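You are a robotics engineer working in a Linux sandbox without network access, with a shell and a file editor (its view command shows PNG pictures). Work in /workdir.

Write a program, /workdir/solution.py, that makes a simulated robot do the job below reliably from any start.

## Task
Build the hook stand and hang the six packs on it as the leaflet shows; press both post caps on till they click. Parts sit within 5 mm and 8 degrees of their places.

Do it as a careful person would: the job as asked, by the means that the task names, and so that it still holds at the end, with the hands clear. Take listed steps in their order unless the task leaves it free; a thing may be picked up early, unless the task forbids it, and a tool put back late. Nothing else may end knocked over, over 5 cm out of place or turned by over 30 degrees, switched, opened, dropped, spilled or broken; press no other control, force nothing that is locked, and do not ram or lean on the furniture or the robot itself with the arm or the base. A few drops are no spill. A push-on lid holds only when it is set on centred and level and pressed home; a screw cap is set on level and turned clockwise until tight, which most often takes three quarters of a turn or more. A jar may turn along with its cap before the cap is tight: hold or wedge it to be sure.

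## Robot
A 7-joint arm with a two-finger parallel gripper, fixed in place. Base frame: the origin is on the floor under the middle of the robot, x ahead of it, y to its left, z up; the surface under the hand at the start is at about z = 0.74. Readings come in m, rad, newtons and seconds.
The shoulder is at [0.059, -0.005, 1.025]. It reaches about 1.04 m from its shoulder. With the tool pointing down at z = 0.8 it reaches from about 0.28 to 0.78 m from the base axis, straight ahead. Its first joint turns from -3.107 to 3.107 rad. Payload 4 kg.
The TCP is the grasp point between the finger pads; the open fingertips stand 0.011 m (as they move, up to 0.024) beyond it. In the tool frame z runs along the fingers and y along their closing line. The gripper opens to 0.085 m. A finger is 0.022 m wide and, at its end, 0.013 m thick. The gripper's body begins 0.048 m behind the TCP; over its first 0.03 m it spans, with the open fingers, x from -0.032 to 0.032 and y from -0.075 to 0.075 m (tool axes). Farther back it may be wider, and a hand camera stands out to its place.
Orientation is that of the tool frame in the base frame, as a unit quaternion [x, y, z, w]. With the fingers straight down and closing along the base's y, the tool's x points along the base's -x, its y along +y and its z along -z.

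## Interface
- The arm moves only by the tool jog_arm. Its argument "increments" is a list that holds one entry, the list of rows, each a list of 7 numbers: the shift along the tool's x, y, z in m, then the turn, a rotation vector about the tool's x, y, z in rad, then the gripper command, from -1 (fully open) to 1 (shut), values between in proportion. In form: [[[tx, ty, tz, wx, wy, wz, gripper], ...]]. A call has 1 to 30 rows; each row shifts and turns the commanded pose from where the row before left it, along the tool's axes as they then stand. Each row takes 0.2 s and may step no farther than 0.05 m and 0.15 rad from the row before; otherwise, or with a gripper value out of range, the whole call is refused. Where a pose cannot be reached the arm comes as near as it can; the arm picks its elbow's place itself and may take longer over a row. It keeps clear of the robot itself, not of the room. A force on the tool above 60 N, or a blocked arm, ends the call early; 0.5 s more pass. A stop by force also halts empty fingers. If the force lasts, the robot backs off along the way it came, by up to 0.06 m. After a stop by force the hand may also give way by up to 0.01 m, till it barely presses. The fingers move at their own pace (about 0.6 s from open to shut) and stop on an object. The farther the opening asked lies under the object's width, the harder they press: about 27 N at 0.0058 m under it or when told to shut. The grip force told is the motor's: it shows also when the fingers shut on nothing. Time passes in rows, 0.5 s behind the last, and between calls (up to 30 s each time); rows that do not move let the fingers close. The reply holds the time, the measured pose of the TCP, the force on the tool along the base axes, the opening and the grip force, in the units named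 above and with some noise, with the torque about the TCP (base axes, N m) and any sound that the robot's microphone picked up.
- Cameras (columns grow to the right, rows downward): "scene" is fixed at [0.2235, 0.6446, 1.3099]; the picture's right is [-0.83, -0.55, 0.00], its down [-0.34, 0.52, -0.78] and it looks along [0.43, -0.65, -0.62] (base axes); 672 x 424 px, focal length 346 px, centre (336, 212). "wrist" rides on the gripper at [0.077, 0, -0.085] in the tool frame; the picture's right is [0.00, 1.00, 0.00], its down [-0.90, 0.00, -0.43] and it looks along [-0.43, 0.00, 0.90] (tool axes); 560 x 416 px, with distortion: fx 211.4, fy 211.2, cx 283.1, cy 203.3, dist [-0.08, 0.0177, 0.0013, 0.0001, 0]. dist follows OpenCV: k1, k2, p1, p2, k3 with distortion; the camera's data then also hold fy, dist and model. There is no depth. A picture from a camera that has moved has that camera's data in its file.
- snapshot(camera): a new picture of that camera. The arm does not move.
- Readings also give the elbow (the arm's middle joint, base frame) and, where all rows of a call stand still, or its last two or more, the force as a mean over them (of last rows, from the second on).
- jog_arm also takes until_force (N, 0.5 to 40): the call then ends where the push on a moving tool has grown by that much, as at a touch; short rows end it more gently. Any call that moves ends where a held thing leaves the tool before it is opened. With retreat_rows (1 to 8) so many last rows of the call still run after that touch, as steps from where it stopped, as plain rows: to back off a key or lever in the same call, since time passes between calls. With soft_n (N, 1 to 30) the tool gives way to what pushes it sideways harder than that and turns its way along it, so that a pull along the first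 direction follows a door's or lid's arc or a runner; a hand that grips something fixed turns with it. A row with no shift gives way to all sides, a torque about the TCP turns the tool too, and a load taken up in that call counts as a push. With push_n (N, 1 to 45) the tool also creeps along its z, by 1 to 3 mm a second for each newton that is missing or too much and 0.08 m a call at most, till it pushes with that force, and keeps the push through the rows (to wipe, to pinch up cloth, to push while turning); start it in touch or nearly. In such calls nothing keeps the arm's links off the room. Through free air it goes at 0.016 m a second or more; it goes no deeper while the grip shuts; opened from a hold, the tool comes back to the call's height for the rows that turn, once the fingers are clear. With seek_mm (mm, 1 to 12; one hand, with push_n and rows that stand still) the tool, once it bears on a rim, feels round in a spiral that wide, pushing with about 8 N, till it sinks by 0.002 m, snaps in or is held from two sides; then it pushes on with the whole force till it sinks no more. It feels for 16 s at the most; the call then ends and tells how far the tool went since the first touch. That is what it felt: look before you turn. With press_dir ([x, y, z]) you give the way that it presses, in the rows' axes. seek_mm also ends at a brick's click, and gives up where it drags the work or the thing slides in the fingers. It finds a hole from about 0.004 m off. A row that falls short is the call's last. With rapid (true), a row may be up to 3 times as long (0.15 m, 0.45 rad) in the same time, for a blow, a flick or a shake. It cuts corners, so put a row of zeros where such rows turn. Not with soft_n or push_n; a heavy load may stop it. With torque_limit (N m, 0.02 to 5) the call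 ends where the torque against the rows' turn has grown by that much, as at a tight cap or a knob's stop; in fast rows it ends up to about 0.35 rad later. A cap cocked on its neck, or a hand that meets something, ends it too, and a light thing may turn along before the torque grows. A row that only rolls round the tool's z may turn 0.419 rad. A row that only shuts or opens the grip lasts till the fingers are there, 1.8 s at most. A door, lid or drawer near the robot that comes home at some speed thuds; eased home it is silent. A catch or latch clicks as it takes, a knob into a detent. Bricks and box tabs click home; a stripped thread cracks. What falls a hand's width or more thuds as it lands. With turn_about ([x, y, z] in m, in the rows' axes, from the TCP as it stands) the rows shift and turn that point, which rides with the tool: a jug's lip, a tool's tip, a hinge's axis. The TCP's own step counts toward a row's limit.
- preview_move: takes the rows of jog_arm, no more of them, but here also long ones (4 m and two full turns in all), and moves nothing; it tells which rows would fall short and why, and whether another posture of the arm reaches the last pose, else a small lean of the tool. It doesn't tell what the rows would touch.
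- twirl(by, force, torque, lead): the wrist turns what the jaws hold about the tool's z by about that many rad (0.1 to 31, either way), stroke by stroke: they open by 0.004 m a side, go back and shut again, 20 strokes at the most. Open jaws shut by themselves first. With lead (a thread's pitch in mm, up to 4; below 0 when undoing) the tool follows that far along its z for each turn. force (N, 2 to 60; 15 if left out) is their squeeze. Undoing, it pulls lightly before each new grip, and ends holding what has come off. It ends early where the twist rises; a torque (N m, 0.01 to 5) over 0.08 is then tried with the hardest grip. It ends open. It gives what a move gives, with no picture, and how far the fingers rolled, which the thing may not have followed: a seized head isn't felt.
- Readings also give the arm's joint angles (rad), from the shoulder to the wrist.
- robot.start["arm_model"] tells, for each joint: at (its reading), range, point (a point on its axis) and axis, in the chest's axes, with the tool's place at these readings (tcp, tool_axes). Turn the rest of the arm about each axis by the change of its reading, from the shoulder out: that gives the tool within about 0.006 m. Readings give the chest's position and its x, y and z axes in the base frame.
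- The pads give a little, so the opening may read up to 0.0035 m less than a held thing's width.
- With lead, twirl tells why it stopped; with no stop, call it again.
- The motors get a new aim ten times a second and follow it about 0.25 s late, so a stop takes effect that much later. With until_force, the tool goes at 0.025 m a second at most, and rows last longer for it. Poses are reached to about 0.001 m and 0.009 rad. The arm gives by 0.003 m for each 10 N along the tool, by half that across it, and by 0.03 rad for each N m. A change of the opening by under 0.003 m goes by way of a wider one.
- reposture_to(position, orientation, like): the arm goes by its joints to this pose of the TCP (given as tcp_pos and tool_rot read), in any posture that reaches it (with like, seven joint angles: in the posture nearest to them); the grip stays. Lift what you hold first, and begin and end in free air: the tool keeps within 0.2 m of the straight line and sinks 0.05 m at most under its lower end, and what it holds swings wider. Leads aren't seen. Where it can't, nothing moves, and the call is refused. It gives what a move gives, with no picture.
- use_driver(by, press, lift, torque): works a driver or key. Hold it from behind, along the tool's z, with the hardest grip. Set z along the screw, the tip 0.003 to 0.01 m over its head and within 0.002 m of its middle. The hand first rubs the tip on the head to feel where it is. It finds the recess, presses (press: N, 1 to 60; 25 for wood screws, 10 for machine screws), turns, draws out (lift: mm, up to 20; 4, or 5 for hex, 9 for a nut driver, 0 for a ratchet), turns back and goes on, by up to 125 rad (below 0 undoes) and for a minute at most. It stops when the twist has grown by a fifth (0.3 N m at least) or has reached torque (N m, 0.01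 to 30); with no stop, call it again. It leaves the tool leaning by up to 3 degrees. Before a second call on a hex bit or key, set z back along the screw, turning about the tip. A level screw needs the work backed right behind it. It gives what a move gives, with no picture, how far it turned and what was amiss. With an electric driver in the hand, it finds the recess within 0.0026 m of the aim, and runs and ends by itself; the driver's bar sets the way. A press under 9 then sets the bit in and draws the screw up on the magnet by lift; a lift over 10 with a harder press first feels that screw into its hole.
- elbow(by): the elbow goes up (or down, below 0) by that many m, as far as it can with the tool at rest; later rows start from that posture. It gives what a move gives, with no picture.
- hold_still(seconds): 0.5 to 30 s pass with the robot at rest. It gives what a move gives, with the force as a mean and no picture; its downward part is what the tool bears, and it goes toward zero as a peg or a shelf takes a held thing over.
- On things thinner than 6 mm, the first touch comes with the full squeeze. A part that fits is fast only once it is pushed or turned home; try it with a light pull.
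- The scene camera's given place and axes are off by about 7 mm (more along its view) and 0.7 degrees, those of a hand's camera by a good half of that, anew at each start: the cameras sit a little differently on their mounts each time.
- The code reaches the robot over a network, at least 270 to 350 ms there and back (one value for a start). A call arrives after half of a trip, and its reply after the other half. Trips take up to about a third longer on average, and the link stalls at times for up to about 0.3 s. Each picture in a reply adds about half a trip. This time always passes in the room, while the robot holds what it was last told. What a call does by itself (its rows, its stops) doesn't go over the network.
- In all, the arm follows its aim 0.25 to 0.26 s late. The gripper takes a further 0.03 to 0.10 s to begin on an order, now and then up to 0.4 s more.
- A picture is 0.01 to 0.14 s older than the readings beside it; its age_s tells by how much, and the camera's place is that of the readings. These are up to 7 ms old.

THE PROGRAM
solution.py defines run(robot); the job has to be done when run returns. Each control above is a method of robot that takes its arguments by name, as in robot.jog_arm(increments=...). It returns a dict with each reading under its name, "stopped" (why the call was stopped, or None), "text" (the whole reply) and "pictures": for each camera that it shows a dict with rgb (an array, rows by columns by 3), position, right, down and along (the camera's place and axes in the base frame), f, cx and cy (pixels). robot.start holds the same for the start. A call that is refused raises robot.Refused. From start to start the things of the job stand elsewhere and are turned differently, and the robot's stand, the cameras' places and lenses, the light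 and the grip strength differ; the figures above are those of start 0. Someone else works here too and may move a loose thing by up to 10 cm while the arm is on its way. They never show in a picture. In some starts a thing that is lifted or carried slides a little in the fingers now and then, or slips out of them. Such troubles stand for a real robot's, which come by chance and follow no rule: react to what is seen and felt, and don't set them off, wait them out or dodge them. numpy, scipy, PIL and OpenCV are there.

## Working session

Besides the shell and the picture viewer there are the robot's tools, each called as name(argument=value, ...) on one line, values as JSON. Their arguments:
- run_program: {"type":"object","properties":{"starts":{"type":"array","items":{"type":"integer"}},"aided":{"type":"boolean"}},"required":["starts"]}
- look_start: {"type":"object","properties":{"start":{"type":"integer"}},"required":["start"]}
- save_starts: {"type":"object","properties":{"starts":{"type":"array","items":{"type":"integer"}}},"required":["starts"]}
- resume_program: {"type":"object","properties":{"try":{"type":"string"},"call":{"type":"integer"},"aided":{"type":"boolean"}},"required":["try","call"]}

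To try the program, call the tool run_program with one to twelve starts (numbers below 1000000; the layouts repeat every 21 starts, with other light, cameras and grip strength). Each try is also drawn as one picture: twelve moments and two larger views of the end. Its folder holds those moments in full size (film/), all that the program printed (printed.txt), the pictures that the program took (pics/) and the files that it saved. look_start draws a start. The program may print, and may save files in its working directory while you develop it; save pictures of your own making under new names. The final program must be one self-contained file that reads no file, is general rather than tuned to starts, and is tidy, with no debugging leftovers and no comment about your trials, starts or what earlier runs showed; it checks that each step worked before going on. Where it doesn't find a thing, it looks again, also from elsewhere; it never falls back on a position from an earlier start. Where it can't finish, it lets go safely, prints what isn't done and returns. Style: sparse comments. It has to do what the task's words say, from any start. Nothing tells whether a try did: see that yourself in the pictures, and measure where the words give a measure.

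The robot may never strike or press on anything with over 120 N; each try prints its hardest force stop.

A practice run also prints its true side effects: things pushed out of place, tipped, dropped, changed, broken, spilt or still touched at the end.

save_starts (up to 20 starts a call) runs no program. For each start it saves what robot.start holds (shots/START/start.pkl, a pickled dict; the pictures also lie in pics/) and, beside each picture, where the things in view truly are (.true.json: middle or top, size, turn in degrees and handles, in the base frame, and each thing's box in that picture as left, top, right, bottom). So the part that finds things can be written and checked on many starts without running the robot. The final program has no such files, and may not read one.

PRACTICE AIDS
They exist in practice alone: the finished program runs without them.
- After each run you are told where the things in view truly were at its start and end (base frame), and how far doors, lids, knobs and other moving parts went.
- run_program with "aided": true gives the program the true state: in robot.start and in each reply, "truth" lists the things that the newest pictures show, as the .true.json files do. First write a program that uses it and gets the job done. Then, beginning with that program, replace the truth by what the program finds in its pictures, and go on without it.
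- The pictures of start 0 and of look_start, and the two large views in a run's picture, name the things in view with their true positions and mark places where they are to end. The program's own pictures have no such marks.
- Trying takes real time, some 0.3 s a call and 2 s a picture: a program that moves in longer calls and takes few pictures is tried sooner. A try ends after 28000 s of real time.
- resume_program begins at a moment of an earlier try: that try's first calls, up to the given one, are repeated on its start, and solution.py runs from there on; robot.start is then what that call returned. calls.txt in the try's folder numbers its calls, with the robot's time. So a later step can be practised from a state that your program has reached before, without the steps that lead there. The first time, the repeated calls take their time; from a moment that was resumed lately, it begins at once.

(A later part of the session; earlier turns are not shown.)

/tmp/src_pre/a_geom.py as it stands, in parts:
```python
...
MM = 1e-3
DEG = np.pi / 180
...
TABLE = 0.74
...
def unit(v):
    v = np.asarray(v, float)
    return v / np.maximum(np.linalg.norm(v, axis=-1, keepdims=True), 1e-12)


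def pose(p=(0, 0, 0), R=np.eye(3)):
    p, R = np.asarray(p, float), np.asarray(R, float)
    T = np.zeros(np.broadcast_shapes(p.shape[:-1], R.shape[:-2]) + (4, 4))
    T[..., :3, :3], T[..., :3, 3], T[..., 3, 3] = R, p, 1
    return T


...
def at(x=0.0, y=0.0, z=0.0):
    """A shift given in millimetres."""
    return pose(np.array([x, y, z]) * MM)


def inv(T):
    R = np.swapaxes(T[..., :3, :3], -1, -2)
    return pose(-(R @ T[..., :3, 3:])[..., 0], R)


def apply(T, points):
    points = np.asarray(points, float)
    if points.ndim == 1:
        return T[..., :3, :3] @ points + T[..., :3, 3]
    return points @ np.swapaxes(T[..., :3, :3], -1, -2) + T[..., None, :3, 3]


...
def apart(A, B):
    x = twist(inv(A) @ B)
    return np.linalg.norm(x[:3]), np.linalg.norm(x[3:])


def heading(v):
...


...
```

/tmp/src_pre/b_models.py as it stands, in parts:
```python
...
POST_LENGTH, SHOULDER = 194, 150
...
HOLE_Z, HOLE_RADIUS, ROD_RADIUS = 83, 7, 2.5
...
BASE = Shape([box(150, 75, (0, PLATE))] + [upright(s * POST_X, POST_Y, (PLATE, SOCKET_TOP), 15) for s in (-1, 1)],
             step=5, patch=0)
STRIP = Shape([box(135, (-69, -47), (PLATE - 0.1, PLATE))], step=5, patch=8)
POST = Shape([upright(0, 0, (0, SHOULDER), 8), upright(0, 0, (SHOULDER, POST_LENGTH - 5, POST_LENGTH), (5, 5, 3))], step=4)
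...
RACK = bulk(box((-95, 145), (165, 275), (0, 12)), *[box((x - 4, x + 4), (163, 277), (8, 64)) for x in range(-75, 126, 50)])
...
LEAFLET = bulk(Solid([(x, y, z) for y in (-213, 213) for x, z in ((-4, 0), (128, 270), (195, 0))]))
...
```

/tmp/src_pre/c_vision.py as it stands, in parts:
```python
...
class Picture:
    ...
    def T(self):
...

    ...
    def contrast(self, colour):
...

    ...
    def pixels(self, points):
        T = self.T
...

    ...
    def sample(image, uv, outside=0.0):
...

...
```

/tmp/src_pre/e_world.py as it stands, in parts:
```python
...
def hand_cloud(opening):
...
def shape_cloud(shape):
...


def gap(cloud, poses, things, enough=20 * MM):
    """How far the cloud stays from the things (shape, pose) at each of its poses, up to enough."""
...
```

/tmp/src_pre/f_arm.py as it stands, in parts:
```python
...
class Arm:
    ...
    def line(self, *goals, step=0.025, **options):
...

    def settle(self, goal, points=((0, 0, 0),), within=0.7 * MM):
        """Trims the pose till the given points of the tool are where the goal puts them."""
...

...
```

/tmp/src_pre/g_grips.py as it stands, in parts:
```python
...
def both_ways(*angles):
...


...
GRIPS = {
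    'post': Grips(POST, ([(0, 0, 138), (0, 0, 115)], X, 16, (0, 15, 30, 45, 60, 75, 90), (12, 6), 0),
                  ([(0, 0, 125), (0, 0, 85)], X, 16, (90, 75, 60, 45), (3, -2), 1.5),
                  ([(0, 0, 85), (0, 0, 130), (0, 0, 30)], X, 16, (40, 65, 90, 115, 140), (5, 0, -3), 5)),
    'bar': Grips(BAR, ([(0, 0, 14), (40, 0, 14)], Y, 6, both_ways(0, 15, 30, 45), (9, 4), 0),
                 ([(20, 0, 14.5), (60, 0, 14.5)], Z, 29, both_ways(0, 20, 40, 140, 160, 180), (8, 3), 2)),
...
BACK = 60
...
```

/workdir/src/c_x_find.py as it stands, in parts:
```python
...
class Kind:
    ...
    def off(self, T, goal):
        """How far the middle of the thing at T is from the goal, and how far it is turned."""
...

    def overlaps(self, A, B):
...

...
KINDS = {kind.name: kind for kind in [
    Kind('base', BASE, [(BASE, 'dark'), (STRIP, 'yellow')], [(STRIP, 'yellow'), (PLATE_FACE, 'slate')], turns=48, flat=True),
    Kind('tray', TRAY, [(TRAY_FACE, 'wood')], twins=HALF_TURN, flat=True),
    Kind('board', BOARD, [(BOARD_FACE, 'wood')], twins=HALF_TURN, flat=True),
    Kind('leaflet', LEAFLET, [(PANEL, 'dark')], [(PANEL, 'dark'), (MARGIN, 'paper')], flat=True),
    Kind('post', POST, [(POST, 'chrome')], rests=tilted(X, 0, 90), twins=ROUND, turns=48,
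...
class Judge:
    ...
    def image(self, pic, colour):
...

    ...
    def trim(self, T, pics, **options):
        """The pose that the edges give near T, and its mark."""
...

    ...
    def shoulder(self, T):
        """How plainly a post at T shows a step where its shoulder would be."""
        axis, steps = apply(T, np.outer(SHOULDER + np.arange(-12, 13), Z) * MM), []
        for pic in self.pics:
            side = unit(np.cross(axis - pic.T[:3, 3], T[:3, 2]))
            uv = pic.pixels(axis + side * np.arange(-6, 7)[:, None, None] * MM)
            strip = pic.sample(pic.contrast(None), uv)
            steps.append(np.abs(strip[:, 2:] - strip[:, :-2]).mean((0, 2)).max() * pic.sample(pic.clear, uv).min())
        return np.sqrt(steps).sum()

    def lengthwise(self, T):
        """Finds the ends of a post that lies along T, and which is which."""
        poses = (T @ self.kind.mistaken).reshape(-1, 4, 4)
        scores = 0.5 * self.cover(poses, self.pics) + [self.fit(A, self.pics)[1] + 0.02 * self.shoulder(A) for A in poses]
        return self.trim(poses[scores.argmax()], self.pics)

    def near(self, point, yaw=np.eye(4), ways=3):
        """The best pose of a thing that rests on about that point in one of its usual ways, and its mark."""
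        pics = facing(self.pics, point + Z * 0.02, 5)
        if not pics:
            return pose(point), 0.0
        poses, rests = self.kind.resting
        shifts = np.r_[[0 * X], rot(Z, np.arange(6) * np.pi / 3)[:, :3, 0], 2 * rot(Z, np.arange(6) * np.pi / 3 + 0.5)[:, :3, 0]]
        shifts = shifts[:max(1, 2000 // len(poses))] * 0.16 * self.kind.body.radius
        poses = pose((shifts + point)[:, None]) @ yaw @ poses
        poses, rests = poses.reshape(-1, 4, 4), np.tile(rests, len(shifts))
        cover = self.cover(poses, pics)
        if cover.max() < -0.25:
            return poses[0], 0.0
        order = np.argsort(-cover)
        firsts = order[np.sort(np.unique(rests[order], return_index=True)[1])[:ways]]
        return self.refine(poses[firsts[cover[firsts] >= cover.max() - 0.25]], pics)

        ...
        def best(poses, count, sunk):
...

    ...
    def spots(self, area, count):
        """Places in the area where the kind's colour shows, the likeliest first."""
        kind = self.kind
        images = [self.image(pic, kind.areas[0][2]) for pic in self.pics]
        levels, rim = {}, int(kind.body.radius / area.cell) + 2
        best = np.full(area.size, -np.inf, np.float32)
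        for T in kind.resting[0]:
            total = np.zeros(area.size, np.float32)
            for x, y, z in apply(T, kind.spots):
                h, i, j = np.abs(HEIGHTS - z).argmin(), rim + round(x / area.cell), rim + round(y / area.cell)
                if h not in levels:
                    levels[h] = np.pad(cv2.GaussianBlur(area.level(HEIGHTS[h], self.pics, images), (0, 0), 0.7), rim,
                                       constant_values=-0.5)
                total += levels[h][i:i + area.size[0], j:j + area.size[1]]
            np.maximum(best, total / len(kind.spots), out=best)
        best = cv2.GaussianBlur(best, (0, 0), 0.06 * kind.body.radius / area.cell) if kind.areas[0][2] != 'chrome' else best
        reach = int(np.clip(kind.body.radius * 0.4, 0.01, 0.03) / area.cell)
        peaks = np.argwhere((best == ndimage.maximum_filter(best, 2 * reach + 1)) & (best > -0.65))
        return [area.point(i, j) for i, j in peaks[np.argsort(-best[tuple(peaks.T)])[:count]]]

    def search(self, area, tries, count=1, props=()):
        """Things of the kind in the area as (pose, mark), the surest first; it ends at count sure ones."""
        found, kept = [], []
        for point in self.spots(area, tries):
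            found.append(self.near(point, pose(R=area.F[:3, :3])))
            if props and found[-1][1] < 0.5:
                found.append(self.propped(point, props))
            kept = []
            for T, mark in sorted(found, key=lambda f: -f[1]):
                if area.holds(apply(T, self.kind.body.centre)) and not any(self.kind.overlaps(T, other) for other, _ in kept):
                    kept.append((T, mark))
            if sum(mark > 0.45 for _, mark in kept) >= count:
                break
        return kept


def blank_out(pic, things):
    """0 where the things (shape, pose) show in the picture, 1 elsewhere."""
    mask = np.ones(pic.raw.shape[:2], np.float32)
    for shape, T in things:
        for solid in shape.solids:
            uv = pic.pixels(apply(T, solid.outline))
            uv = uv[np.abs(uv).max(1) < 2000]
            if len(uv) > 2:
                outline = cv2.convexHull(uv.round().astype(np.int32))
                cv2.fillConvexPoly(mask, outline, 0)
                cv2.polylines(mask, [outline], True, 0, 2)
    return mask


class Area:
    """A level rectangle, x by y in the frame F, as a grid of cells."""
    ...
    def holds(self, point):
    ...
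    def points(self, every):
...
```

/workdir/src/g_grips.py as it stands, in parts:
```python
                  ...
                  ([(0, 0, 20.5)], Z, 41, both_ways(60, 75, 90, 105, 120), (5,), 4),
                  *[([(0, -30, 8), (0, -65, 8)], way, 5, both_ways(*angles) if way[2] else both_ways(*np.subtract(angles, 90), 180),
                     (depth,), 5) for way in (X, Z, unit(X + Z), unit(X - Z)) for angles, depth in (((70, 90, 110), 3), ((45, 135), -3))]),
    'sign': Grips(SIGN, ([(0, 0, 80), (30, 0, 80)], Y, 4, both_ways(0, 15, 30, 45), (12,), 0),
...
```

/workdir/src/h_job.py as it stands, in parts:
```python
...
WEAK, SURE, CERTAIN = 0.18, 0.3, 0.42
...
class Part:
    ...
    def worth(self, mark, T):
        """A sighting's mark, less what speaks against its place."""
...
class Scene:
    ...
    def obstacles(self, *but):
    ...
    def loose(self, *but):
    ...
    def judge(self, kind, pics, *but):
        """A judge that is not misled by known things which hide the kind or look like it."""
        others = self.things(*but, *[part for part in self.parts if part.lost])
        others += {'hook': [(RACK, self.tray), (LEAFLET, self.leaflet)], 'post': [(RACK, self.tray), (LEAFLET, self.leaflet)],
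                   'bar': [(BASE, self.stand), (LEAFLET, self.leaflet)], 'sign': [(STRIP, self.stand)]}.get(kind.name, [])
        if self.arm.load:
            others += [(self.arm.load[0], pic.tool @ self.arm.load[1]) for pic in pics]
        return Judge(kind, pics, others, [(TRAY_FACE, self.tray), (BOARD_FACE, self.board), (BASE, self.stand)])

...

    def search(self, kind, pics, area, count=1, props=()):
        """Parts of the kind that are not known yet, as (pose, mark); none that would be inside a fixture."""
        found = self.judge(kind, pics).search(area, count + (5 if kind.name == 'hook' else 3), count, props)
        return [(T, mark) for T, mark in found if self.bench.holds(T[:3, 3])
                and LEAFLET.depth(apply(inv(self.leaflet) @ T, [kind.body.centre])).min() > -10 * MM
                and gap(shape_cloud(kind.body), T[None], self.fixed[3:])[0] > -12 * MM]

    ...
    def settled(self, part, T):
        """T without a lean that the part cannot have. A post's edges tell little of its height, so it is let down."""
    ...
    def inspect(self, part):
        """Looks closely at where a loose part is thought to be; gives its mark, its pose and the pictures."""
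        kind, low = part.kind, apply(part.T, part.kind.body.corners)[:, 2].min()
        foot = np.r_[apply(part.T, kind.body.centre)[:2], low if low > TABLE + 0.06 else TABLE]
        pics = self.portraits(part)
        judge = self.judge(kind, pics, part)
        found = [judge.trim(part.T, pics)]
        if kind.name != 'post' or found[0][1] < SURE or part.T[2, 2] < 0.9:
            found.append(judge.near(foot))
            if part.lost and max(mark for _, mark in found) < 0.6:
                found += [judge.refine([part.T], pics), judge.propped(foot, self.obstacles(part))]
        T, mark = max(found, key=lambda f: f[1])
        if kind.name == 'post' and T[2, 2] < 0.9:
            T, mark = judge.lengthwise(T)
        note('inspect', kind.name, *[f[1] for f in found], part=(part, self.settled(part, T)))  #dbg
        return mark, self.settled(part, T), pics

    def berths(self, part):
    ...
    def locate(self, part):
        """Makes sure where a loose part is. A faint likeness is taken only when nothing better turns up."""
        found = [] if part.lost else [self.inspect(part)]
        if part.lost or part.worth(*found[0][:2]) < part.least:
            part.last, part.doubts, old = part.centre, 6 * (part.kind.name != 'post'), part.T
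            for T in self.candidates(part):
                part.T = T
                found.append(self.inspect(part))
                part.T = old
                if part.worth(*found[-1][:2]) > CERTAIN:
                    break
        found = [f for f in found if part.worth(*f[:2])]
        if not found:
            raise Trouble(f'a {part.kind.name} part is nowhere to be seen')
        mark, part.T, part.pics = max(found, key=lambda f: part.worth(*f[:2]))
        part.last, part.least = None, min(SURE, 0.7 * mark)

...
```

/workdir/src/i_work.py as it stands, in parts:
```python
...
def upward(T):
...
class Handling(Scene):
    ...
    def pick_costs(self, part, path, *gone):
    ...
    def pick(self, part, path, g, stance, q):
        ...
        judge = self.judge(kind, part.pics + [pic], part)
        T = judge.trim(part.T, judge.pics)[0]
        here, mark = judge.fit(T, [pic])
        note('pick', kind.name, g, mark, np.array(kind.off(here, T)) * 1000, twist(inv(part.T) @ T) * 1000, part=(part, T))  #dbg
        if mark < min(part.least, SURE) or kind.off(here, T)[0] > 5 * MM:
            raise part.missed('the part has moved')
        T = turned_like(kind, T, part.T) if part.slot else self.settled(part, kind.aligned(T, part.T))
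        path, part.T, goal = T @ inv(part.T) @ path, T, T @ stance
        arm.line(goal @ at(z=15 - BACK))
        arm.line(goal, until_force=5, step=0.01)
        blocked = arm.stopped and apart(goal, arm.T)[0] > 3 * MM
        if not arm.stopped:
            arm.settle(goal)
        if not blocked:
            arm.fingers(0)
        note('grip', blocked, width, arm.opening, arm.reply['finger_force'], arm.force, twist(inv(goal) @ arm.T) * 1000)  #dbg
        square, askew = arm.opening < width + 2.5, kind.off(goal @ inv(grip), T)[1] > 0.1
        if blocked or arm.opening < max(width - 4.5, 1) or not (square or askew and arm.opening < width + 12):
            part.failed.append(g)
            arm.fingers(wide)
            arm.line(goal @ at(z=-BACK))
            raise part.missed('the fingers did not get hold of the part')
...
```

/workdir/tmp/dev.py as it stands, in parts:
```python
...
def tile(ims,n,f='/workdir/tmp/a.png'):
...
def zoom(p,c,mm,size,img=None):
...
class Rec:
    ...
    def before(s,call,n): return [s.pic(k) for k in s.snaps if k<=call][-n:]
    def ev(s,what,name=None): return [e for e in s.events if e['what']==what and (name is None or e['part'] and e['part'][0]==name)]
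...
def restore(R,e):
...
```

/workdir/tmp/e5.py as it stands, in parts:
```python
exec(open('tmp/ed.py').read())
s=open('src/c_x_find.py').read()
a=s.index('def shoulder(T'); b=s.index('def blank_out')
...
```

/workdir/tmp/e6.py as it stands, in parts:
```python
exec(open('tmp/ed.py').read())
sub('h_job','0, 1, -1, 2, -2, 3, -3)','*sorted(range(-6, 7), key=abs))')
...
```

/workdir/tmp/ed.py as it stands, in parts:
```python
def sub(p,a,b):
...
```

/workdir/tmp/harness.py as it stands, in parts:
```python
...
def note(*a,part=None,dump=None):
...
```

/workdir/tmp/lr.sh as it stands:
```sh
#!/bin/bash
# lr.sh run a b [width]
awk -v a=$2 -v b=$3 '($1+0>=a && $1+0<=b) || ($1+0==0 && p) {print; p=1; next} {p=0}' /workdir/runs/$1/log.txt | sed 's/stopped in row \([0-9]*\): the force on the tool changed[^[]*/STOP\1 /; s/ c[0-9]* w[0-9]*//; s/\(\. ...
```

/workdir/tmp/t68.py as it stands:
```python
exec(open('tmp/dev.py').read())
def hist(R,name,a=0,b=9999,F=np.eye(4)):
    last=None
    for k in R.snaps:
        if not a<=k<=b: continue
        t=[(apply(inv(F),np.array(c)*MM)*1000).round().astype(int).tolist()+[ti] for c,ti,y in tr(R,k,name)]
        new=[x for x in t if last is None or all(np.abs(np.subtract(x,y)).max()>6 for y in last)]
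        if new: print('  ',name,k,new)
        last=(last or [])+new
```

View /workdir/tmp/a.png

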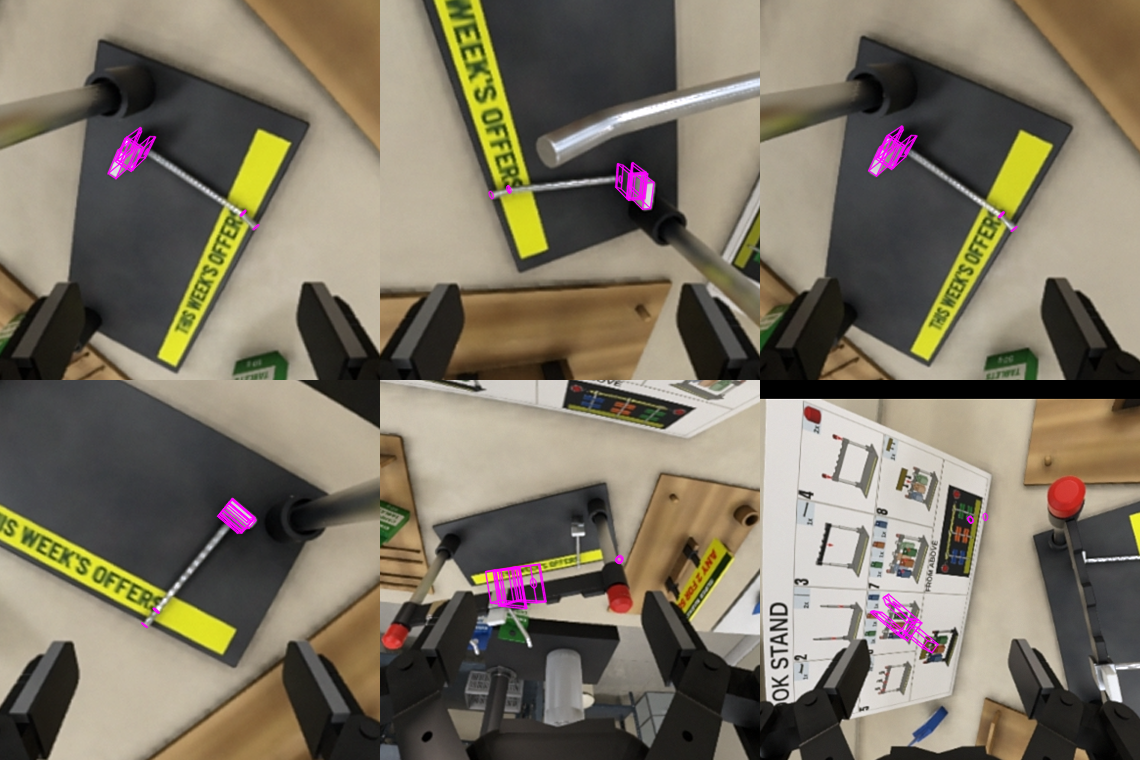

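```bash
cd /workdir && cat tmp/t65.py; sed -n '/^def finger_tip/,$p' src/b_models.py | head -50; sed -n 112,165p src/b_models.py
```

```text
exec(open('tmp/t64.py').read().split("if __name__")[0])
class Stop(Exception): pass
def setup(n,name):
    j=mk(n); j.parts=[Part(KINDS[a],T,None) for a,T,*_ in L[n][1]['parts'] if T is not None]
    slot=[s for s in j.slots if s.kind.name==name][-1]
    for s in j.slots[:j.slots.index(slot)]:
        p=next(p for p in j.parts if p.kind is s.kind and not p.slot); p.T=j.way_in(s)[-1]; p.slot,s.part,s.done=s,p,True
    return j,slot,next(p for p in j.parts if p.kind is slot.kind and not p.slot)
def recover(j,slot):
    log=[]
    def pick(part,path,g,stance,q): j.held=part; j.tool=part.T@stance; log.append(f'{part.kind.name[:2]}{GRIPS[part.kind.name].width[g]:.0f}'); j.vacate(part); j.g=g; return True
    def set_down(T):
        k=j.held.kind
        if k.name=='hook' and T[2,2]<-.3:
            c=apply(T,HOOK.centre); A=grounded(k,T@rot(Y,np.pi/4)); B=grounded(k,T@rot(Y,-np.pi/4)); T=pose(np.r_[c[:2],apply(T,HOOK.corners)[:,2].min()])@min(A,B,key=lambda A:abs(A[2,2])); log.append('tip')
        j.held.T=T; j.held=None; log.append('>up' if T[2,2]>.5 else '>lie')
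    def aside(): raise Trouble('aside')
    j.pick,j.set_down,j.set_aside=pick,set_down,aside; j.locate=lambda p:None; j.check_neighbours=lambda p:None
    try:
        for k in range(6):
            if j.fetch(slot): return True,log
    except Trouble as t: log.append(str(t)[-14:])
    return False,log
RESTS={'cap':tilted(X,0,90,90,180),'post':tilted(X,90),'bar':tilted(X,90),'sign':[rot(X,np.pi/2+0.045)]}
if __name__=='__main__':
  N=int(sys.argv[1])
  for name in sys.argv[2:]:
    rng=np.random.default_rng(int(os.environ.get('S',2))); kind=KINDS[name]; res=[]; t0=time.time()
    for n in L:
        c=0
        while c<N:
            j,slot,part=setup(n,name); rests=RESTS.get(name,kind.rests if name=='hook' else tilted(X,0,90,90,90)+tilted(Y,90))
            p=np.array([rng.uniform(-170,200),rng.uniform(-720,150),0])*MM; k=rng.integers(len(rests))
            T=pose(apply(j.tray,p))@rot(Z,rng.uniform(0,7))@grounded(kind,rests[k])
            for up in (0,6,8,None):
                if up is None or gap(shape_cloud(kind.body),lifted(T,up+0.5)[None],j.obstacles(part)[1:])[0]>0: break
            if up is None: continue
            part.T=lifted(T,up); r=np.hypot(*part.centre[:2]); c+=1
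            ok,log=recover(j,slot); res.append((ok,n,round(float(r),2),int(k),p[:2].round(2).tolist(),' '.join(log)))
    import collections
    print(name,sum(r[0] for r in res),'/',len(res),round(time.time()-t0),collections.Counter(r[-1] for r in res if r[0]).most_common(6))
    for r in [r for r in res if not r[0]][:7]: print('   ',*r[1:])
def finger_tip(opening):
    """How far the fingertips stand beyond the TCP, in mm, at an opening in mm."""
    return np.sqrt(57.5 ** 2 - (opening / 2 - 5.7) ** 2) - 33


def link(half, a, b, r):
    angle = np.arange(8) * np.pi / 4
    return slab(half, [(y + r * np.cos(t), z + r * np.sin(t)) for y, z in (a, b) for t in angle])


MOUNT = pose(np.array([77, 0, -84.6]) * MM, axes_from([-0.4303, 0, 0.9027], Y))


def hand_solids(opening):
    a, tip = opening / 2, finger_tip(opening)
    finger = [slab(11, [(a, tip), (a + 8, tip), (a + 13, tip - 5), (a + 13, tip - 38), (a, tip - 38)]),
              slab(14, [(a + 2, tip - 36), (a + 14, tip - 30), (a + 32, tip - 49), (a + 28, tip - 57), (a + 2, tip - 50)]),
              link(19.5, (13.2, -77.5), (a + 7.5, tip - 45), 7.5),
              link(14, (62, -89.5), (68, -39), 6.5), link(11, (30.6, -83.5), (62, -89.5), 7)]
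    camera = Solid(apply(MOUNT, box(18, 22, (-28, -1)).corners) / MM)
    return (finger + [Solid(s.corners * [1, -1, 1] / MM) for s in finger]
            + [box(30, 38, (-100, -56)), rod([(0, 0, -85), (0, 0, -150)], (38, 44), 12), camera,
               box((35, 80), 22, (-135, -108)), box((40, 82), 46, (-190, -135)), box((-58, -35), 20, (-135, -95))])

POST_X, POST_Y, PLATE, SOCKET_TOP = 128, 40, 6, 46
POST_Z, BAR_Z, CAP_Z, CLIP_Z, PACK_Z = 8, 157, 191, 159, 79
POST_LENGTH, SHOULDER = 194, 150
NOTCH_FLOOR, CLIP_DEPTH = 24, 22
HOLE_Z, HOLE_RADIUS, ROD_RADIUS = 83, 7, 2.5
ROD = np.array([[0, -6.4, 8], [0, -88.4, 8], [0, -100.5, 15]])

BASE = Shape([box(150, 75, (0, PLATE))] + [upright(s * POST_X, POST_Y, (PLATE, SOCKET_TOP), 15) for s in (-1, 1)],
             step=5, patch=0)
STRIP = Shape([box(135, (-69, -47), (PLATE - 0.1, PLATE))], step=5, patch=8)
POST = Shape([upright(0, 0, (0, SHOULDER), 8), upright(0, 0, (SHOULDER, POST_LENGTH - 5, POST_LENGTH), (5, 5, 3))], step=4)
BAR = Shape([box(117, 3, (0, NOTCH_FLOOR))] + [upright(s * POST_X, 0, (0, 30), 11.5) for s in (-1, 1)]
            + [Solid([(x, y, z) for y in (-3, 3) for x, z in
                      ((a, NOTCH_FLOOR), (b, NOTCH_FLOOR), (a + 2, 29), (b - 2, 29))])
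               for a, b in ((-119, -91), (-69, -51), (-29, -11), (11, 29), (51, 69), (91, 119))], step=4)
CAP = Shape([upright(0, 0, (0, 16, 20), (11, 11, 7))], patch=4)
HOOK = Shape([slab(9.5, [(s * 6.4, 0), (s * 5.6, 0), (s * 3.4, 4), (s * 3.4, CLIP_DEPTH), (s * 6.4, CLIP_DEPTH)])
              for s in (-1, 1)]
             + [box(9.5, 6.4, (CLIP_DEPTH, 25)), box(9.5, 3, (25, 41)),
                rod(ROD[:2], ROD_RADIUS), rod(ROD[1:], ROD_RADIUS)], step=2, patch=4)
PACK = Shape([box(25, 10, (0, 66)), box(25, 1, (66, 98))],
             [m for s in (-1, 1) for m in ring_marks((0, s, HOLE_Z), HOLE_RADIUS, s * Y)
              + [((-24, s * 10, z), (24, s * 10, z), s * Y, way) for z, way in ((18, Z), (46, -Z))]],
             paint=lambda p, n: 1.0 - (np.abs(n[:, 1]) > 0.9) * ((p[:, 2] < 66) | (np.hypot(p[:, 0], p[:, 2] - HOLE_Z) < HOLE_RADIUS)))
PRINT = Shape([box(25, 10, (0, 66))], step=0, patch=9, paint=lambda p, n: 0.8 * (np.abs(n[:, 1]) > 0.9))
SIGN = Shape([box(95, 2, (47, 97))] + [box((x - w, x + w), d, z) for x in (-40, 40)
                                       for w, d, z in ((10, 6.4, (0, 25)), (6, 3, (25, 47)))], step=0)
SIGN_FACE = Shape([box(95, 2, (47, 97))], [((-94, 2 * s, z), (94, 2 * s, z), s * Y, way) for s in (-1, 1) for z, way in ((83, Z), (97, -Z))],
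                  step=4, patch=8, paint=lambda p, n: 1.0 - (np.abs(n[:, 1]) > 0.9) * (p[:, 2] > 83))
BAR_IN_PLACE = Shape([Solid(s.corners / MM + (0, POST_Y, BAR_Z)) for s in BAR.solids], step=4, patch=0)
CAPS_IN_PLACE = Shape([Solid(CAP.corners / MM + (x, POST_Y, CAP_Z)) for x in (-POST_X, POST_X)], patch=0)
PLATE_FACE = Shape([box(150, (-45, 75), (0, PLATE))], step=0, patch=14)


def bulk(*solids):
    return Shape(solids, step=0, patch=0)


TRAY_FACE = Shape([box(160, 115, (0, 8))], step=8, patch=25)
TRAY = bulk(box(160, 115, (0, 8)), box((127, 133), 106, (8, 48)), *[box((x - 2, x + 2), 110, (8, 12)) for x in (-41, -68, -111, -139)])
RACK = bulk(box((-95, 145), (165, 275), (0, 12)), *[box((x - 4, x + 4), (163, 277), (8, 64)) for x in range(-75, 126, 50)])
SHELVES = bulk(box((-75, 160), (310, 800), (0, 450)), box((-175, -75), (335, 800), (0, 300)), box((230, 450), (345, 800), (0, 300)))
NEXT_BENCH = bulk(box((-220, 700), (-1500, -830), (0, 70)))
BOARD_FACE = Shape([box(160, 100, (0, 8))], step=8, patch=25)
HOLDERS = [at(x, -62, 8) for x in (40, 120)]
BOARD = bulk(box(160, 100, (0, 8)), box(62, (2, 8), (8, 34)), *[upright(x, 70, (8, 34), 5) for x in (-128, 128)],
             *[upright(x, -62, (8, 34), 13) for x in (40, 120)])


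def on_sheet(y, up, **options):
    return Shape([Solid([(0.45 * s + d, v, 0.893 * s) for v in y for s in up for d in (0, 0.5)])], **options)


PANEL = on_sheet((-168, -32), (13, 83), step=5, patch=10)
```

```bash
cd /workdir && python3 - <<'E'
s=open('tmp/t65.py').read()
s=s.replace("k=rng.integers(len(rests))\n","k=rng.integers(len(rests))\n            if os.environ.get('NEAR'): ps=np.array([rng.uniform(-150,150),rng.uniform(-100,90),0])*MM; p=apply(inv(j.tray)@j.stand,ps)\n")
s=s.replace("p[:2].round(2).tolist(),' '.join(log)))","(ps if os.environ.get('NEAR') else p)[:2].round(3).tolist(),int(heading((inv(j.stand)@part.T if 0 else inv(j.stand)@T)[:3,1])/DEG),' '.join(log)))")
s=s.replace("[:7]: print","[:int(os.environ.get('SHOW',7))]: print")
open('tmp/t65.py','w').write(s)
E
export OMP_NUM_THREADS=1 OPENBLAS_NUM_THREADS=1; (NEAR=1 SHOW=14 timeout 560 python3 tmp/t65.py 3 hook > tmp/o1.txt &  NEAR=1 SHOW=10 timeout 560 python3 tmp/t65.py 2 cap green sign > tmp/o2.txt; wait); cut -c1-200 tmp/o1.txt tmp/o2.txt
```

```text
hook 32 / 33 120 [('ho13 >up ho13', 4), ('ho5 >lie ho13', 4), ('ho13', 4), ('ho13 >lie ho13 >up ho13', 3), ('ho5 >lie ho13 >up ho13', 2), ('ho5 tip >lie ho13 >lie ho13', 2)]
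    124 0.68 3 [-0.096, 0.052] 72 m for the hand
```

```bash
cd /workdir && cat > tmp/t82.py <<'E'
exec(open('tmp/t68.py').read())
R=Rec('017_start113')
e=R.ev('blocked')[0]; j=restore(R,e)
part=[p for p in j.loose() if p.kind.name=='hook'][0]
G=GRIPS['hook']; print(len(G.T))
things=j.obstacles(part)
tools=part.T@G.T
ok=(tools[:,2,2]<0.05)
g=np.array([gap(hand_cloud(w+8),T[None],things,.012)[0] if o else -1 for T,w,o in zip(tools,G.width,ok)])
for k in np.argsort(-g)[:10]: print(k,G.width[k],round(g[k]*1000,1),(G.T[k,:3,3]*1000).round(),G.T[k,:3,2].round(2),G.T[k,:3,1].round(2))
t=time.time(); c,s,q=j.pick_costs(part,upward(part.T)); print(np.sort(c)[:5],time.time()-t)
E
export OMP_NUM_THREADS=1 OPENBLAS_NUM_THREADS=1; (NEAR=1 SHOW=10 timeout 500 python3 -u tmp/t65.py 1 cap green sign > tmp/o2.txt 2>&1 &) ; python3 tmp/t82.py; sleep 200; cut -c1-200 tmp/o2.txt
```

```text
284
170 5.0 0.5 [  0. -49.  27.] [ 0.    0.71 -0.71] [1. 0. 0.]
171 5.0 0.5 [  0. -49.  27.] [ 0.    0.71 -0.71] [-1. -0. -0.]
163 5.0 0.1 [  0. -65.  29.] [ 0.  0. -1.] [-1. -0. -0.]
155 5.0 -0.4 [  0. -37.  28.] [ 0.    0.34 -0.94] [-1. -0. -0.]
120 19.0 -1.4 [  0. -10.  40.] [ 0.    0.71 -0.71] [1. 0. 0.]
121 19.0 -1.4 [  0. -10.  40.] [ 0.    0.71 -0.71] [-1. -0. -0.]
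119 19.0 -1.9 [ 0. -7. 42.] [ 0.    0.5  -0.87] [-1. -0. -0.]
0 12.8 -2.0 [-15.   0.  37.] [ 0.71  0.   -0.71] [0. 1. 0.]
118 19.0 -2.1 [ 0. -7. 42.] [ 0.    0.5  -0.87] [1. 0. 0.]
34 12.8 -2.2 [-6.  0. 46.] [ 0.26  0.   -0.97] [0. 1. 0.]
[inf inf inf inf inf] 1.3527076244354248
cap 10 / 11 65 [('ca22', 5), ('ca22 >lie ca22', 5)]
    116 0.71 1 [-0.089, 0.068] -87 m for the hand
```

```bash
cd /workdir && cut -c1-200 tmp/o2.txt; cat tmp/ed.py; cat > tmp/p1.py <<'E'
exec(open('tmp/ed.py').read())
sub('c_x_find','''    def near(self, point, yaw''','''    def standing(self, area):
        """The best pose in the area of a post that stands on end, and its mark. Only its two edges tell of it."""
        feet, score = area.points(1), 0
        for pic in self.pics[-4:]:
            side, shown = unit(np.cross(feet - pic.T[:3, 3], Z)) * MM, pic.clear * blank_out(pic, self.others)
            for height in np.arange(35, SHOULDER, 16) * MM:
                uv = pic.pixels(feet + Z * height + side * np.array([-10, -6, 6, 10])[:, None, None])
                colours = pic.sample(pic.contrast(None), uv)
                steps = np.minimum(np.abs(colours[::2] - colours[1::2]).mean(2), 25) * pic.sample(shown, uv).min(0)
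                score = score + np.sqrt(steps.prod(0))
        return self.trim(pose(feet[np.argmax(score)] + Z * 4 * MM), self.pics)

    def near(self, point, yaw''')
sub('c_x_find','''        found, kept = [], []
        for point in self.spots(area, tries):''','''        found, kept = [self.standing(area)] if self.kind.name == 'post' else [], []
        for point in self.spots(area, tries):''')
sub('h_job',''''post': [(RACK, self.tray), (LEAFLET, self.leaflet)],
                   'bar': [(BASE, self.stand), (LEAFLET, self.leaflet)], 'sign': [(STRIP, self.stand)]}.get(kind.name, [])''',
''''sign': [(STRIP, self.stand)],
                   'post': [(RACK, self.tray), (LEAFLET, self.leaflet), (STRIP, self.stand)],
                   'bar': [(BASE, self.stand), (LEAFLET, self.leaflet)]}.get(kind.name, [])''')
sub('h_job','''    def search(self, kind, pics, area, count=1, props=()):
        """Parts of the kind that are not known yet, as (pose, mark); none that would be inside a fixture."""
        found = self.judge(kind, pics).search(area, count + (5 if kind.name == 'hook' else 3), count, props)
        return [(T, mark) for T, mark in found if self.bench.holds(T[:3, 3])
''','''    def possible(self, kind, T, *but):
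        """Whether a part can rest at T: not in the air, and not where one of its kind is known to be."""
        known = [part for part in self.parts if part.kind is kind and not part.lost and part not in (self.held, *but)]
        return (gap(shape_cloud(kind.body), T[None], self.obstacles(*but))[0] < 10 * MM
                and not any(kind.overlaps(T, part.T) for part in known))

    def search(self, kind, pics, area, count=1, props=()):
        """Parts of the kind that are not known yet, as (pose, mark); none that would be inside a fixture."""
        found = self.judge(kind, pics).search(area, count + (5 if kind.name == 'hook' else 3), count, props)
        return [(T, mark) for T, mark in found if self.bench.holds(T[:3, 3]) and self.possible(kind, T)
''')
sub('h_job','''        T, mark = max(found, key=lambda f: f[1])
        if kind.name == 'post' and T[2, 2] < 0.9:
            T, mark = judge.lengthwise(T)
        note('inspect', kind.name, *[f[1] for f in found], part=(part, self.settled(part, T)))  #dbg
        return mark, self.settled(part, T), pics
''','''        T, mark = max(found, key=lambda f: f[1] * self.possible(kind, f[0], part))
        if kind.name == 'post' and T[2, 2] < 0.9:
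            T, mark = judge.lengthwise(T)
        T = self.settled(part, T)
        note('inspect', kind.name, *[f[1] for f in found], self.possible(kind, T, part), part=(part, T))  #dbg
        return mark * self.possible(kind, T, part), T, pics
''')
sub('h_job','''        """Makes sure where a loose part is. A faint likeness is taken only when nothing better turns up."""
''','''        """Makes sure where a loose part is. A faint likeness is taken if seen twice, or when nothing better turns up."""
''')
sub('h_job','''                if part.worth(*found[-1][:2]) > CERTAIN:
                    break
''','''                alike = [part.worth(mark, A) for mark, A, _ in found if part.kind.off(A, found[-1][1])[0] < 6 * MM]
                if alike[-1] > CERTAIN or sum(worth > SURE for worth in alike) > 1:
                    break
''')
sub('g_grips','''                  *[([(0, -30, 8), (0, -65, 8)], way, 5, both_ways(*angles) if way[2] else both_ways(*np.subtract(angles, 90), 180),
                     (depth,), 5) for way in (X, Z, unit(X + Z), unit(X - Z)) for angles, depth in (((70, 90, 110), 3), ((45, 135), -3))]),''',
'''                  *[([(0, -30, 8), (0, -55, 8), (0, -78, 8)], way, 5,
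                     both_ways(*angles) if way[2] else both_ways(*np.subtract(angles, 90), 180), (depth,), 5)
                    for way in (X, Z, unit(X + Z), unit(X - Z))
                    for angles, depth in (((90,), 1), ((70, 110), -2), ((45, 135), -7))],
                  ([(0, -97, 13)], X, 5, (20, 40, 60), (1, -4), 5.5)),''')
sub('i_work','''        arm.line(goal @ at(z=15 - BACK))
        arm.line(goal, until_force=5, step=0.01)
        blocked = arm.stopped and apart(goal, arm.T)[0] > 3 * MM
        if not arm.stopped:
            arm.settle(goal)
''','''        deepest = goal @ at(z=3 * (width == 2 * ROD_RADIUS))
        arm.line(goal @ at(z=15 - BACK))
        arm.line(deepest, until_force=5, step=0.01)
        blocked = arm.stopped and apply(inv(arm.T), goal[:3, 3])[2] > 3 * MM
        if not arm.stopped:
            arm.settle(deepest)
''')
E
python3 tmp/p1.py; export OMP_NUM_THREADS=1 OPENBLAS_NUM_THREADS=1; python3 tmp/t82.py
cat > tmp/t83.py <<'E'
exec(open('tmp/t68.py').read())
R=Rec('017_start112')
for c in (98,129,149,163):
    e=[e for e in R.ev('candidate') if e['call']==c][0]; j=restore(R,e)
    for p in j.parts:
        if p.lost: p.T=None; part=p
    pics=R.before(c,2)
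    t=time.time(); T,m=j.judge(KINDS['post'],pics).standing(Area(pose(np.r_[part.last[:2],TABLE]),(-.22,.22),(-.22,.22)))
    print(c,m,(apply(inv(j.tray),apply(T,POST.centre))*1000).round(),T[2,2],time.time()-t)
E
python3 tmp/t83.py
```

```text
cap 10 / 11 65 [('ca22', 5), ('ca22 >lie ca22', 5)]
    116 0.71 1 [-0.089, 0.068] -87 m for the hand
green 9 / 11 186 [('or50 >up gr50 >up gr50', 3), ('gr50', 2), ('or50 >up bl50 >up or50 >up bl50 >up gr50 >up gr50', 1), ('gr50 >up gr50', 1), ('gr50 >lie gr50', 1), ('or50 >up bl50 >up gr50 >up gr50',
    111 0.58 3 [-0.094, -0.034] -76 or50 >up or50 >up ho13 >up gr50 aside
    116 0.67 2 [0.034, 0.058] -87 m for the hand
def sub(p,a,b):
    p='/workdir/src/'+p+'.py' if '/' not in p else p
    s=open(p).read(); assert s.count(a)==1,(p,a,s.count(a)); open(p,'w').write(s.replace(a,b))
350
340 5.0 5.3 [   0. -107.   40.] [ 0.    0.34 -0.94] [1. 0. 0.]
341 5.0 5.3 [   0. -107.   40.] [ 0.    0.34 -0.94] [-1. -0. -0.]
171 5.0 4.2 [  0. -39.  33.] [ 0.    0.34 -0.94] [-1. -0. -0.]
192 5.0 3.1 [  0. -52.  30.] [ 0.    0.71 -0.71] [1. 0. 0.]
193 5.0 3.1 [  0. -52.  30.] [ 0.    0.71 -0.71] [-1. -0. -0.]
159 5.0 2.9 [  0. -55.  31.] [ 0.  0. -1.] [-1. -0. -0.]
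345 5.0 2.5 [   0. -115.   35.] [ 0.    0.64 -0.77] [-1. -0. -0.]
344 5.0 2.5 [   0. -115.   35.] [ 0.    0.64 -0.77] [1. 0. 0.]
179 5.0 2.0 [  0. -64.  33.] [ 0.    0.34 -0.94] [-1. -0. -0.]
178 5.0 2.0 [  0. -64.  33.] [ 0.    0.34 -0.94] [1. 0. 0.]
[ 7.095  7.163  9.197  9.967 10.292] 1.326676845550537
98 0.14949422397439163 [  -1. -773.  102.] 0.9960859597523054 0.2504234313964844
129 0.2367594297879324 [  56. -833.   98.] 0.9968960581453509 0.17691874504089355
149 0.4510321531344303 [  18. -649.  104.] 0.9999969295456391 0.1541118621826172
163 0.1426866830626753 [ -70. -807.  100.] 0.9967788962978462 0.16075491905212402
```

```bash
cd /workdir && cat >> tmp/t83.py <<'E'
ims=[]
for c in (98,129,149):
    for p in R.before(c,2):
        t=[apply(inv(j.tray),np.array(x[0])*MM).round(3).tolist() for x in tr(R,p.k,'post')]; print(p.k,t)
        im,s,off=zoom(p,apply(j.tray,np.array([10,-640,100])*MM),420,380); ims.append(im)
tile(ims,3)
E
export OMP_NUM_THREADS=1 OPENBLAS_NUM_THREADS=1; python3 tmp/t83.py | tail -6
```

```text
95 [[0.006, -0.633, 0.104], [0.12, -0.653, 0.104]]
98 [[0.006, -0.633, 0.104], [0.12, -0.653, 0.104]]
124 [[0.006, -0.633, 0.104], [0.12, -0.653, 0.104]]
129 [[0.006, -0.633, 0.104], [0.12, -0.653, 0.104]]
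145 [[0.006, -0.633, 0.104], [0.12, -0.653, 0.104]]
149 [[0.006, -0.633, 0.104], [0.12, -0.653, 0.104]]
```

View /workdir/tmp/a.png

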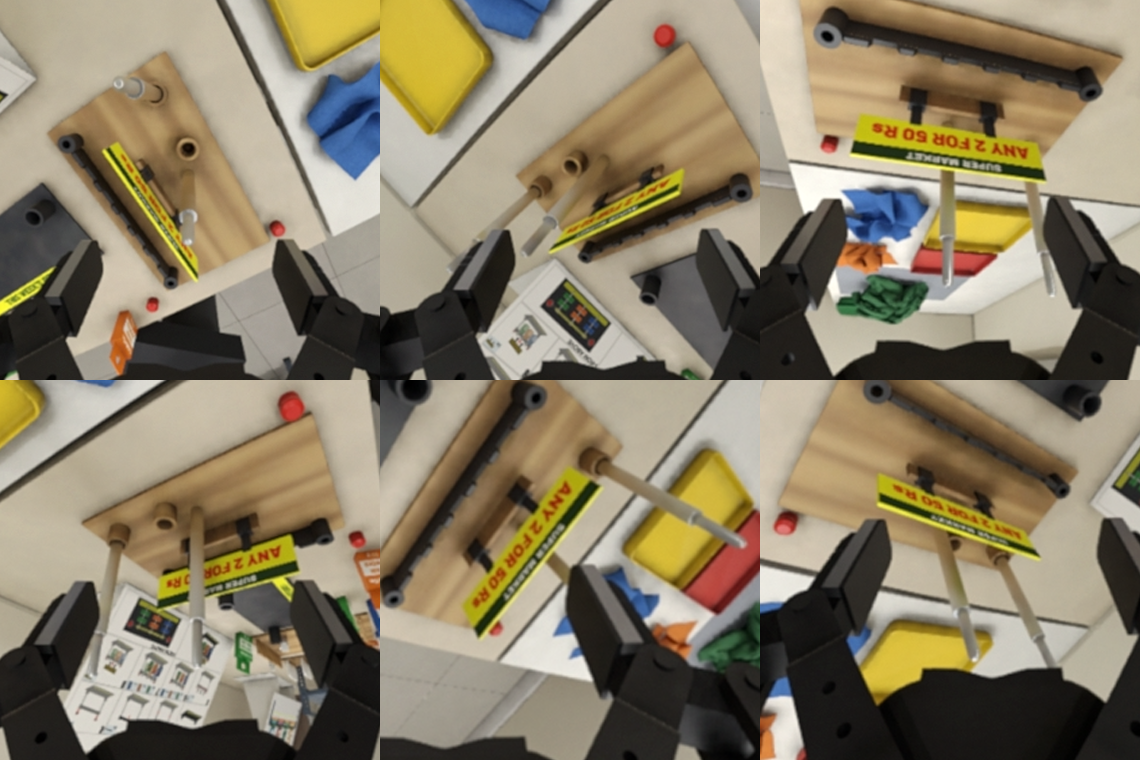

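```bash
cd /workdir && cat > tmp/p1.py <<'E'
exec(open('tmp/ed.py').read())
sub('c_x_find','''        for pic in self.pics[-4:]:
            side, shown = unit(np.cross(feet - pic.T[:3, 3], Z)) * MM, pic.clear * blank_out(pic, self.others)
            for height in np.arange(35, SHOULDER, 16) * MM:
                uv = pic.pixels(feet + Z * height + side * np.array([-10, -6, 6, 10])[:, None, None])
                colours = pic.sample(pic.contrast(None), uv)
                steps = np.minimum(np.abs(colours[::2] - colours[1::2]).mean(2), 25) * pic.sample(shown, uv).min(0)
                score = score + np.sqrt(steps.prod(0))
        return self.trim(pose(feet[np.argmax(score)] + Z * 4 * MM), self.pics)
''','''        for pic in self.pics:
            side = unit(np.cross(feet - pic.T[:3, 3], Z)) * MM
            for height in range(30, POST_LENGTH, 14):
                offsets = np.array([-2, 2, -2, 2]) + np.array([-1, -1, 1, 1]) * (8 if height < SHOULDER else 5)
                uv = pic.pixels(feet + Z * (height + 4) * MM + side * offsets[:, None, None])
                colours = pic.sample(pic.contrast(None), uv)
                steps = np.minimum(np.abs(colours[::2] - colours[1::2]).mean(2), 16) * pic.sample(pic.clear, uv).min(0)
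                score = score + np.sqrt(steps.prod(0)).reshape(area.size)
        for shape, T in self.others:
            score *= shape.depth(apply(inv(T), feet + Z * 0.1)).min(1).reshape(area.size) > 8 * MM
        found = [self.trim(pose(area.point(i, j, 4 * MM)), self.pics) for i, j in peaks(score, 3, 0)[:8]]
        return max(found, key=lambda f: f[1], default=(area.F, 0.0))
''')
sub('c_x_find','''        peaks = np.argwhere((best == ndimage.maximum_filter(best, 2 * reach + 1)) & (best > -0.65))
        return [area.point(i, j) for i, j in peaks[np.argsort(-best[tuple(peaks.T)])[:count]]]
''','''        return [area.point(i, j) for i, j in peaks(best, reach, -0.65)[:count]]
''')
sub('c_x_find','''def blank_out(pic''','''def peaks(image, reach, least):
    """The cells that are higher than all within reach, the highest first."""
    cells = np.argwhere((image == ndimage.maximum_filter(image, 2 * reach + 1)) & (image > least))
    return cells[np.argsort(-image[tuple(cells.T)])]


def blank_out(pic''')
E
python3 tmp/p1.py; cat > tmp/t83.py <<'E'
exec(open('tmp/t68.py').read())
R=Rec('017_start112')
P=[]
for c in (98,129,149,163):
    e=[e for e in R.ev('candidate') if e['call']==c][0]; j=restore(R,e)
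    for p in j.parts:
        if p.lost: p.T=None; part=p
    P=P[-4:]+R.before(c,2)
    t=time.time(); T,m=j.judge(KINDS['post'],P).standing(Area(pose(np.r_[part.last[:2],TABLE]),(-.22,.22),(-.22,.22)))
    print(c,m,(apply(inv(j.tray),apply(T,POST.centre))*1000).round(),T[2,2],time.time()-t, j.judge(KINDS['post'],P).trim(j.tray@at(6,-633,8),P)[1])
E
export OMP_NUM_THREADS=1 OPENBLAS_NUM_THREADS=1; python3 tmp/t83.py; cut -c1-200 tmp/o2.txt | tail -n +6
```

```text
98 0.4635419842959176 [   6. -635.  104.] 0.9999974620215216 0.8659448623657227 0.46386497802668847
129 0.4786792340330902 [   5. -635.  104.] 0.9999962513425512 1.262359857559204 0.4828139568993979
149 0.5002387409507967 [   5. -635.  104.] 0.9999980341026671 1.720853567123413 0.5078424094340128
163 0.5069156643878054 [   5. -635.  104.] 0.9999979922371532 1.7454893589019775 0.5148369523687923
```

```bash
cd /workdir && tmp/lr.sh 017_start117 515 660 135 | awk '$3!="candidate" && $3!="neighbour" && $3!="lean" && $3!="stand"' | head -60
```

```text
520 1159s in hand 0.61 0.72 [-2.5 0.0 3.4 -0.5 9.8 0.2]  <err -0.7,0.0,-3.8 t1/0>
525 1170s thread False [0.5 1.1 0.6] [0.1 1.0 -0.7] 
537 1191s sight hook 0.53 0.56 0.10 [-0.3 -0.0 -0.4 0.9 -0.5 1.3]  <err 0.7,0.7,-1.2 t4/5>
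537 1191s sight green 0.80 4.70 1.58 [-0.7 5.7 -0.7 22.4 9.0 -13.2]  <err 1.3,1.2,-0.6 t1/1>
550 1227s sight hook 0.46 0.34 0.39 [-0.1 -0.1 0.1 6.6 -0.2 1.1]  <err 0.7,0.8,-0.9 t5/5>
550 1227s sight green 0.71 4.70 1.46 [-0.6 5.7 -0.8 21.5 8.3 -11.0]  <err 1.3,1.2,-0.3 t1/1>
550 1227s sight orange 0.79 2.50 1.83 [0.9 3.1 -1.1 18.2 -24.1 -10.3]  <err 0.9,0.0,-0.7 t2/2>
550 1227s --- the rear green pack 
550 1227s move green True 
550 1227s plan green 5.42 173 True 318 0.00 
555 1238s pick green 173 0.76 [0.7 17.2] [-0.4 1.1 -0.1 22.0 9.0 -9.8]  <err 1.3,1.2,-0.4 t1/1>
558 1244s grip None 50 49.30 27.60 [-0.6 -0.1 0.2] [0.1 -0.2 -0.6 -0.6 -1.0 -1.7] 
564 1259s in hand 0.65 0.65 [-0.5 -0.0 -0.6 0.1 15.2 -0.1]  <err 1.5,0.5,0.1 t1/2>
566 1264s set down STOP8 [-0.7 0.3 0.5 2.5 -3.2 2.4] 
569 1268s review 
578 1285s sight hook 0.71 0.65 0.52 [0.0 -0.2 -0.1 6.7 0.1 6.2]  <err 1.1,0.5,-1.0 t5/5>
578 1285s sight hook 0.71 0.67 0.51 [0.1 -0.2 -0.1 6.7 0.0 5.9]  <err 1.1,0.5,-1.0 t5/5>
578 1285s sight blue 0.75 1.78 1.16 [1.2 1.6 -1.4 19.3 -5.8 -2.7]  <err 1.1,0.1,0.0 t1/1>
585 1297s sight hook 0.61 0.62 0.49 [0.4 -0.1 -0.1 8.2 1.0 -1.9]  <err 0.8,0.1,-1.2 t5/5>
585 1297s sight hook 0.61 0.58 0.48 [0.3 -0.1 -0.1 8.1 0.9 -2.1]  <err 0.8,0.1,-1.2 t5/5>
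585 1297s sight orange 0.81 1.65 1.72 [0.9 2.1 -0.6 13.1 -25.9 7.7]  <err 0.4,0.9,-0.4 t2/2>
594 1314s sight hook 0.65 0.68 0.53 [-0.1 -0.3 -0.0 8.4 2.9 2.4]  <err 0.4,0.9,-1.1 t5/5>
594 1314s --- the rear green pack 
603 1341s inspect green 0.67 0.67  <err 0.9,0.6,-0.3 t0/0>
603 1341s plan green 2.20 169 False 26 1.01 
608 1352s pick green 169 0.77 [0.3 18.6] [0.0 -0.2 -0.0 -1.4 -1.7 8.9]  <err 0.8,0.5,-0.3 t0/0>
612 1359s grip None 50 49.00 27.80 [1.0 0.4 -0.1] [0.0 0.0 -0.6 2.3 -0.4 1.4] 
618 1372s in hand 0.65 0.71 [-2.8 0.0 2.7 -0.4 11.1 -0.2]  <err -1.2,0.3,-3.4 t1/0>
622 1381s thread False [0.0 1.3 -1.6] [-0.3 -0.4 -0.7] 
634 1403s sight hook 0.51 0.64 0.45 [-0.4 -0.3 -0.2 5.2 0.1 5.8]  <err 1.4,1.1,-1.2 t5/5>
634 1403s sight green 0.67 4.73 2.31 [0.9 5.5 -1.2 20.4 -2.2 -34.7]  <err 1.1,0.6,-1.1 t1/1>
647 1437s sight hook 0.44 0.51 0.52 [-0.2 -0.3 0.1 7.6 1.0 4.8]  <err 1.5,1.0,-1.0 t5/5>
647 1437s sight green 0.64 4.78 2.05 [-0.4 5.9 -0.8 24.1 12.3 -23.3]  <err 1.2,1.1,-0.4 t2/1>
647 1437s sight orange 0.76 1.72 2.12 [1.1 2.7 -0.9 26.7 -24.9 5.9]  <err 0.7,1.2,-0.6 t2/2>
647 1437s --- the rear green pack 
647 1437s move green True 
647 1437s plan green 5.12 173 True 318 0.00 
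652 1448s pick green 173 0.81 [0.4 13.1] [-0.6 1.3 -0.1 25.6 12.7 -22.6]  <err 1.3,1.1,-0.6 t2/1>
656 1456s grip None 50 49.70 27.60 [0.6 -0.9 -0.8] [0.1 -0.4 -0.5 1.2 -2.8 -1.1] 
```

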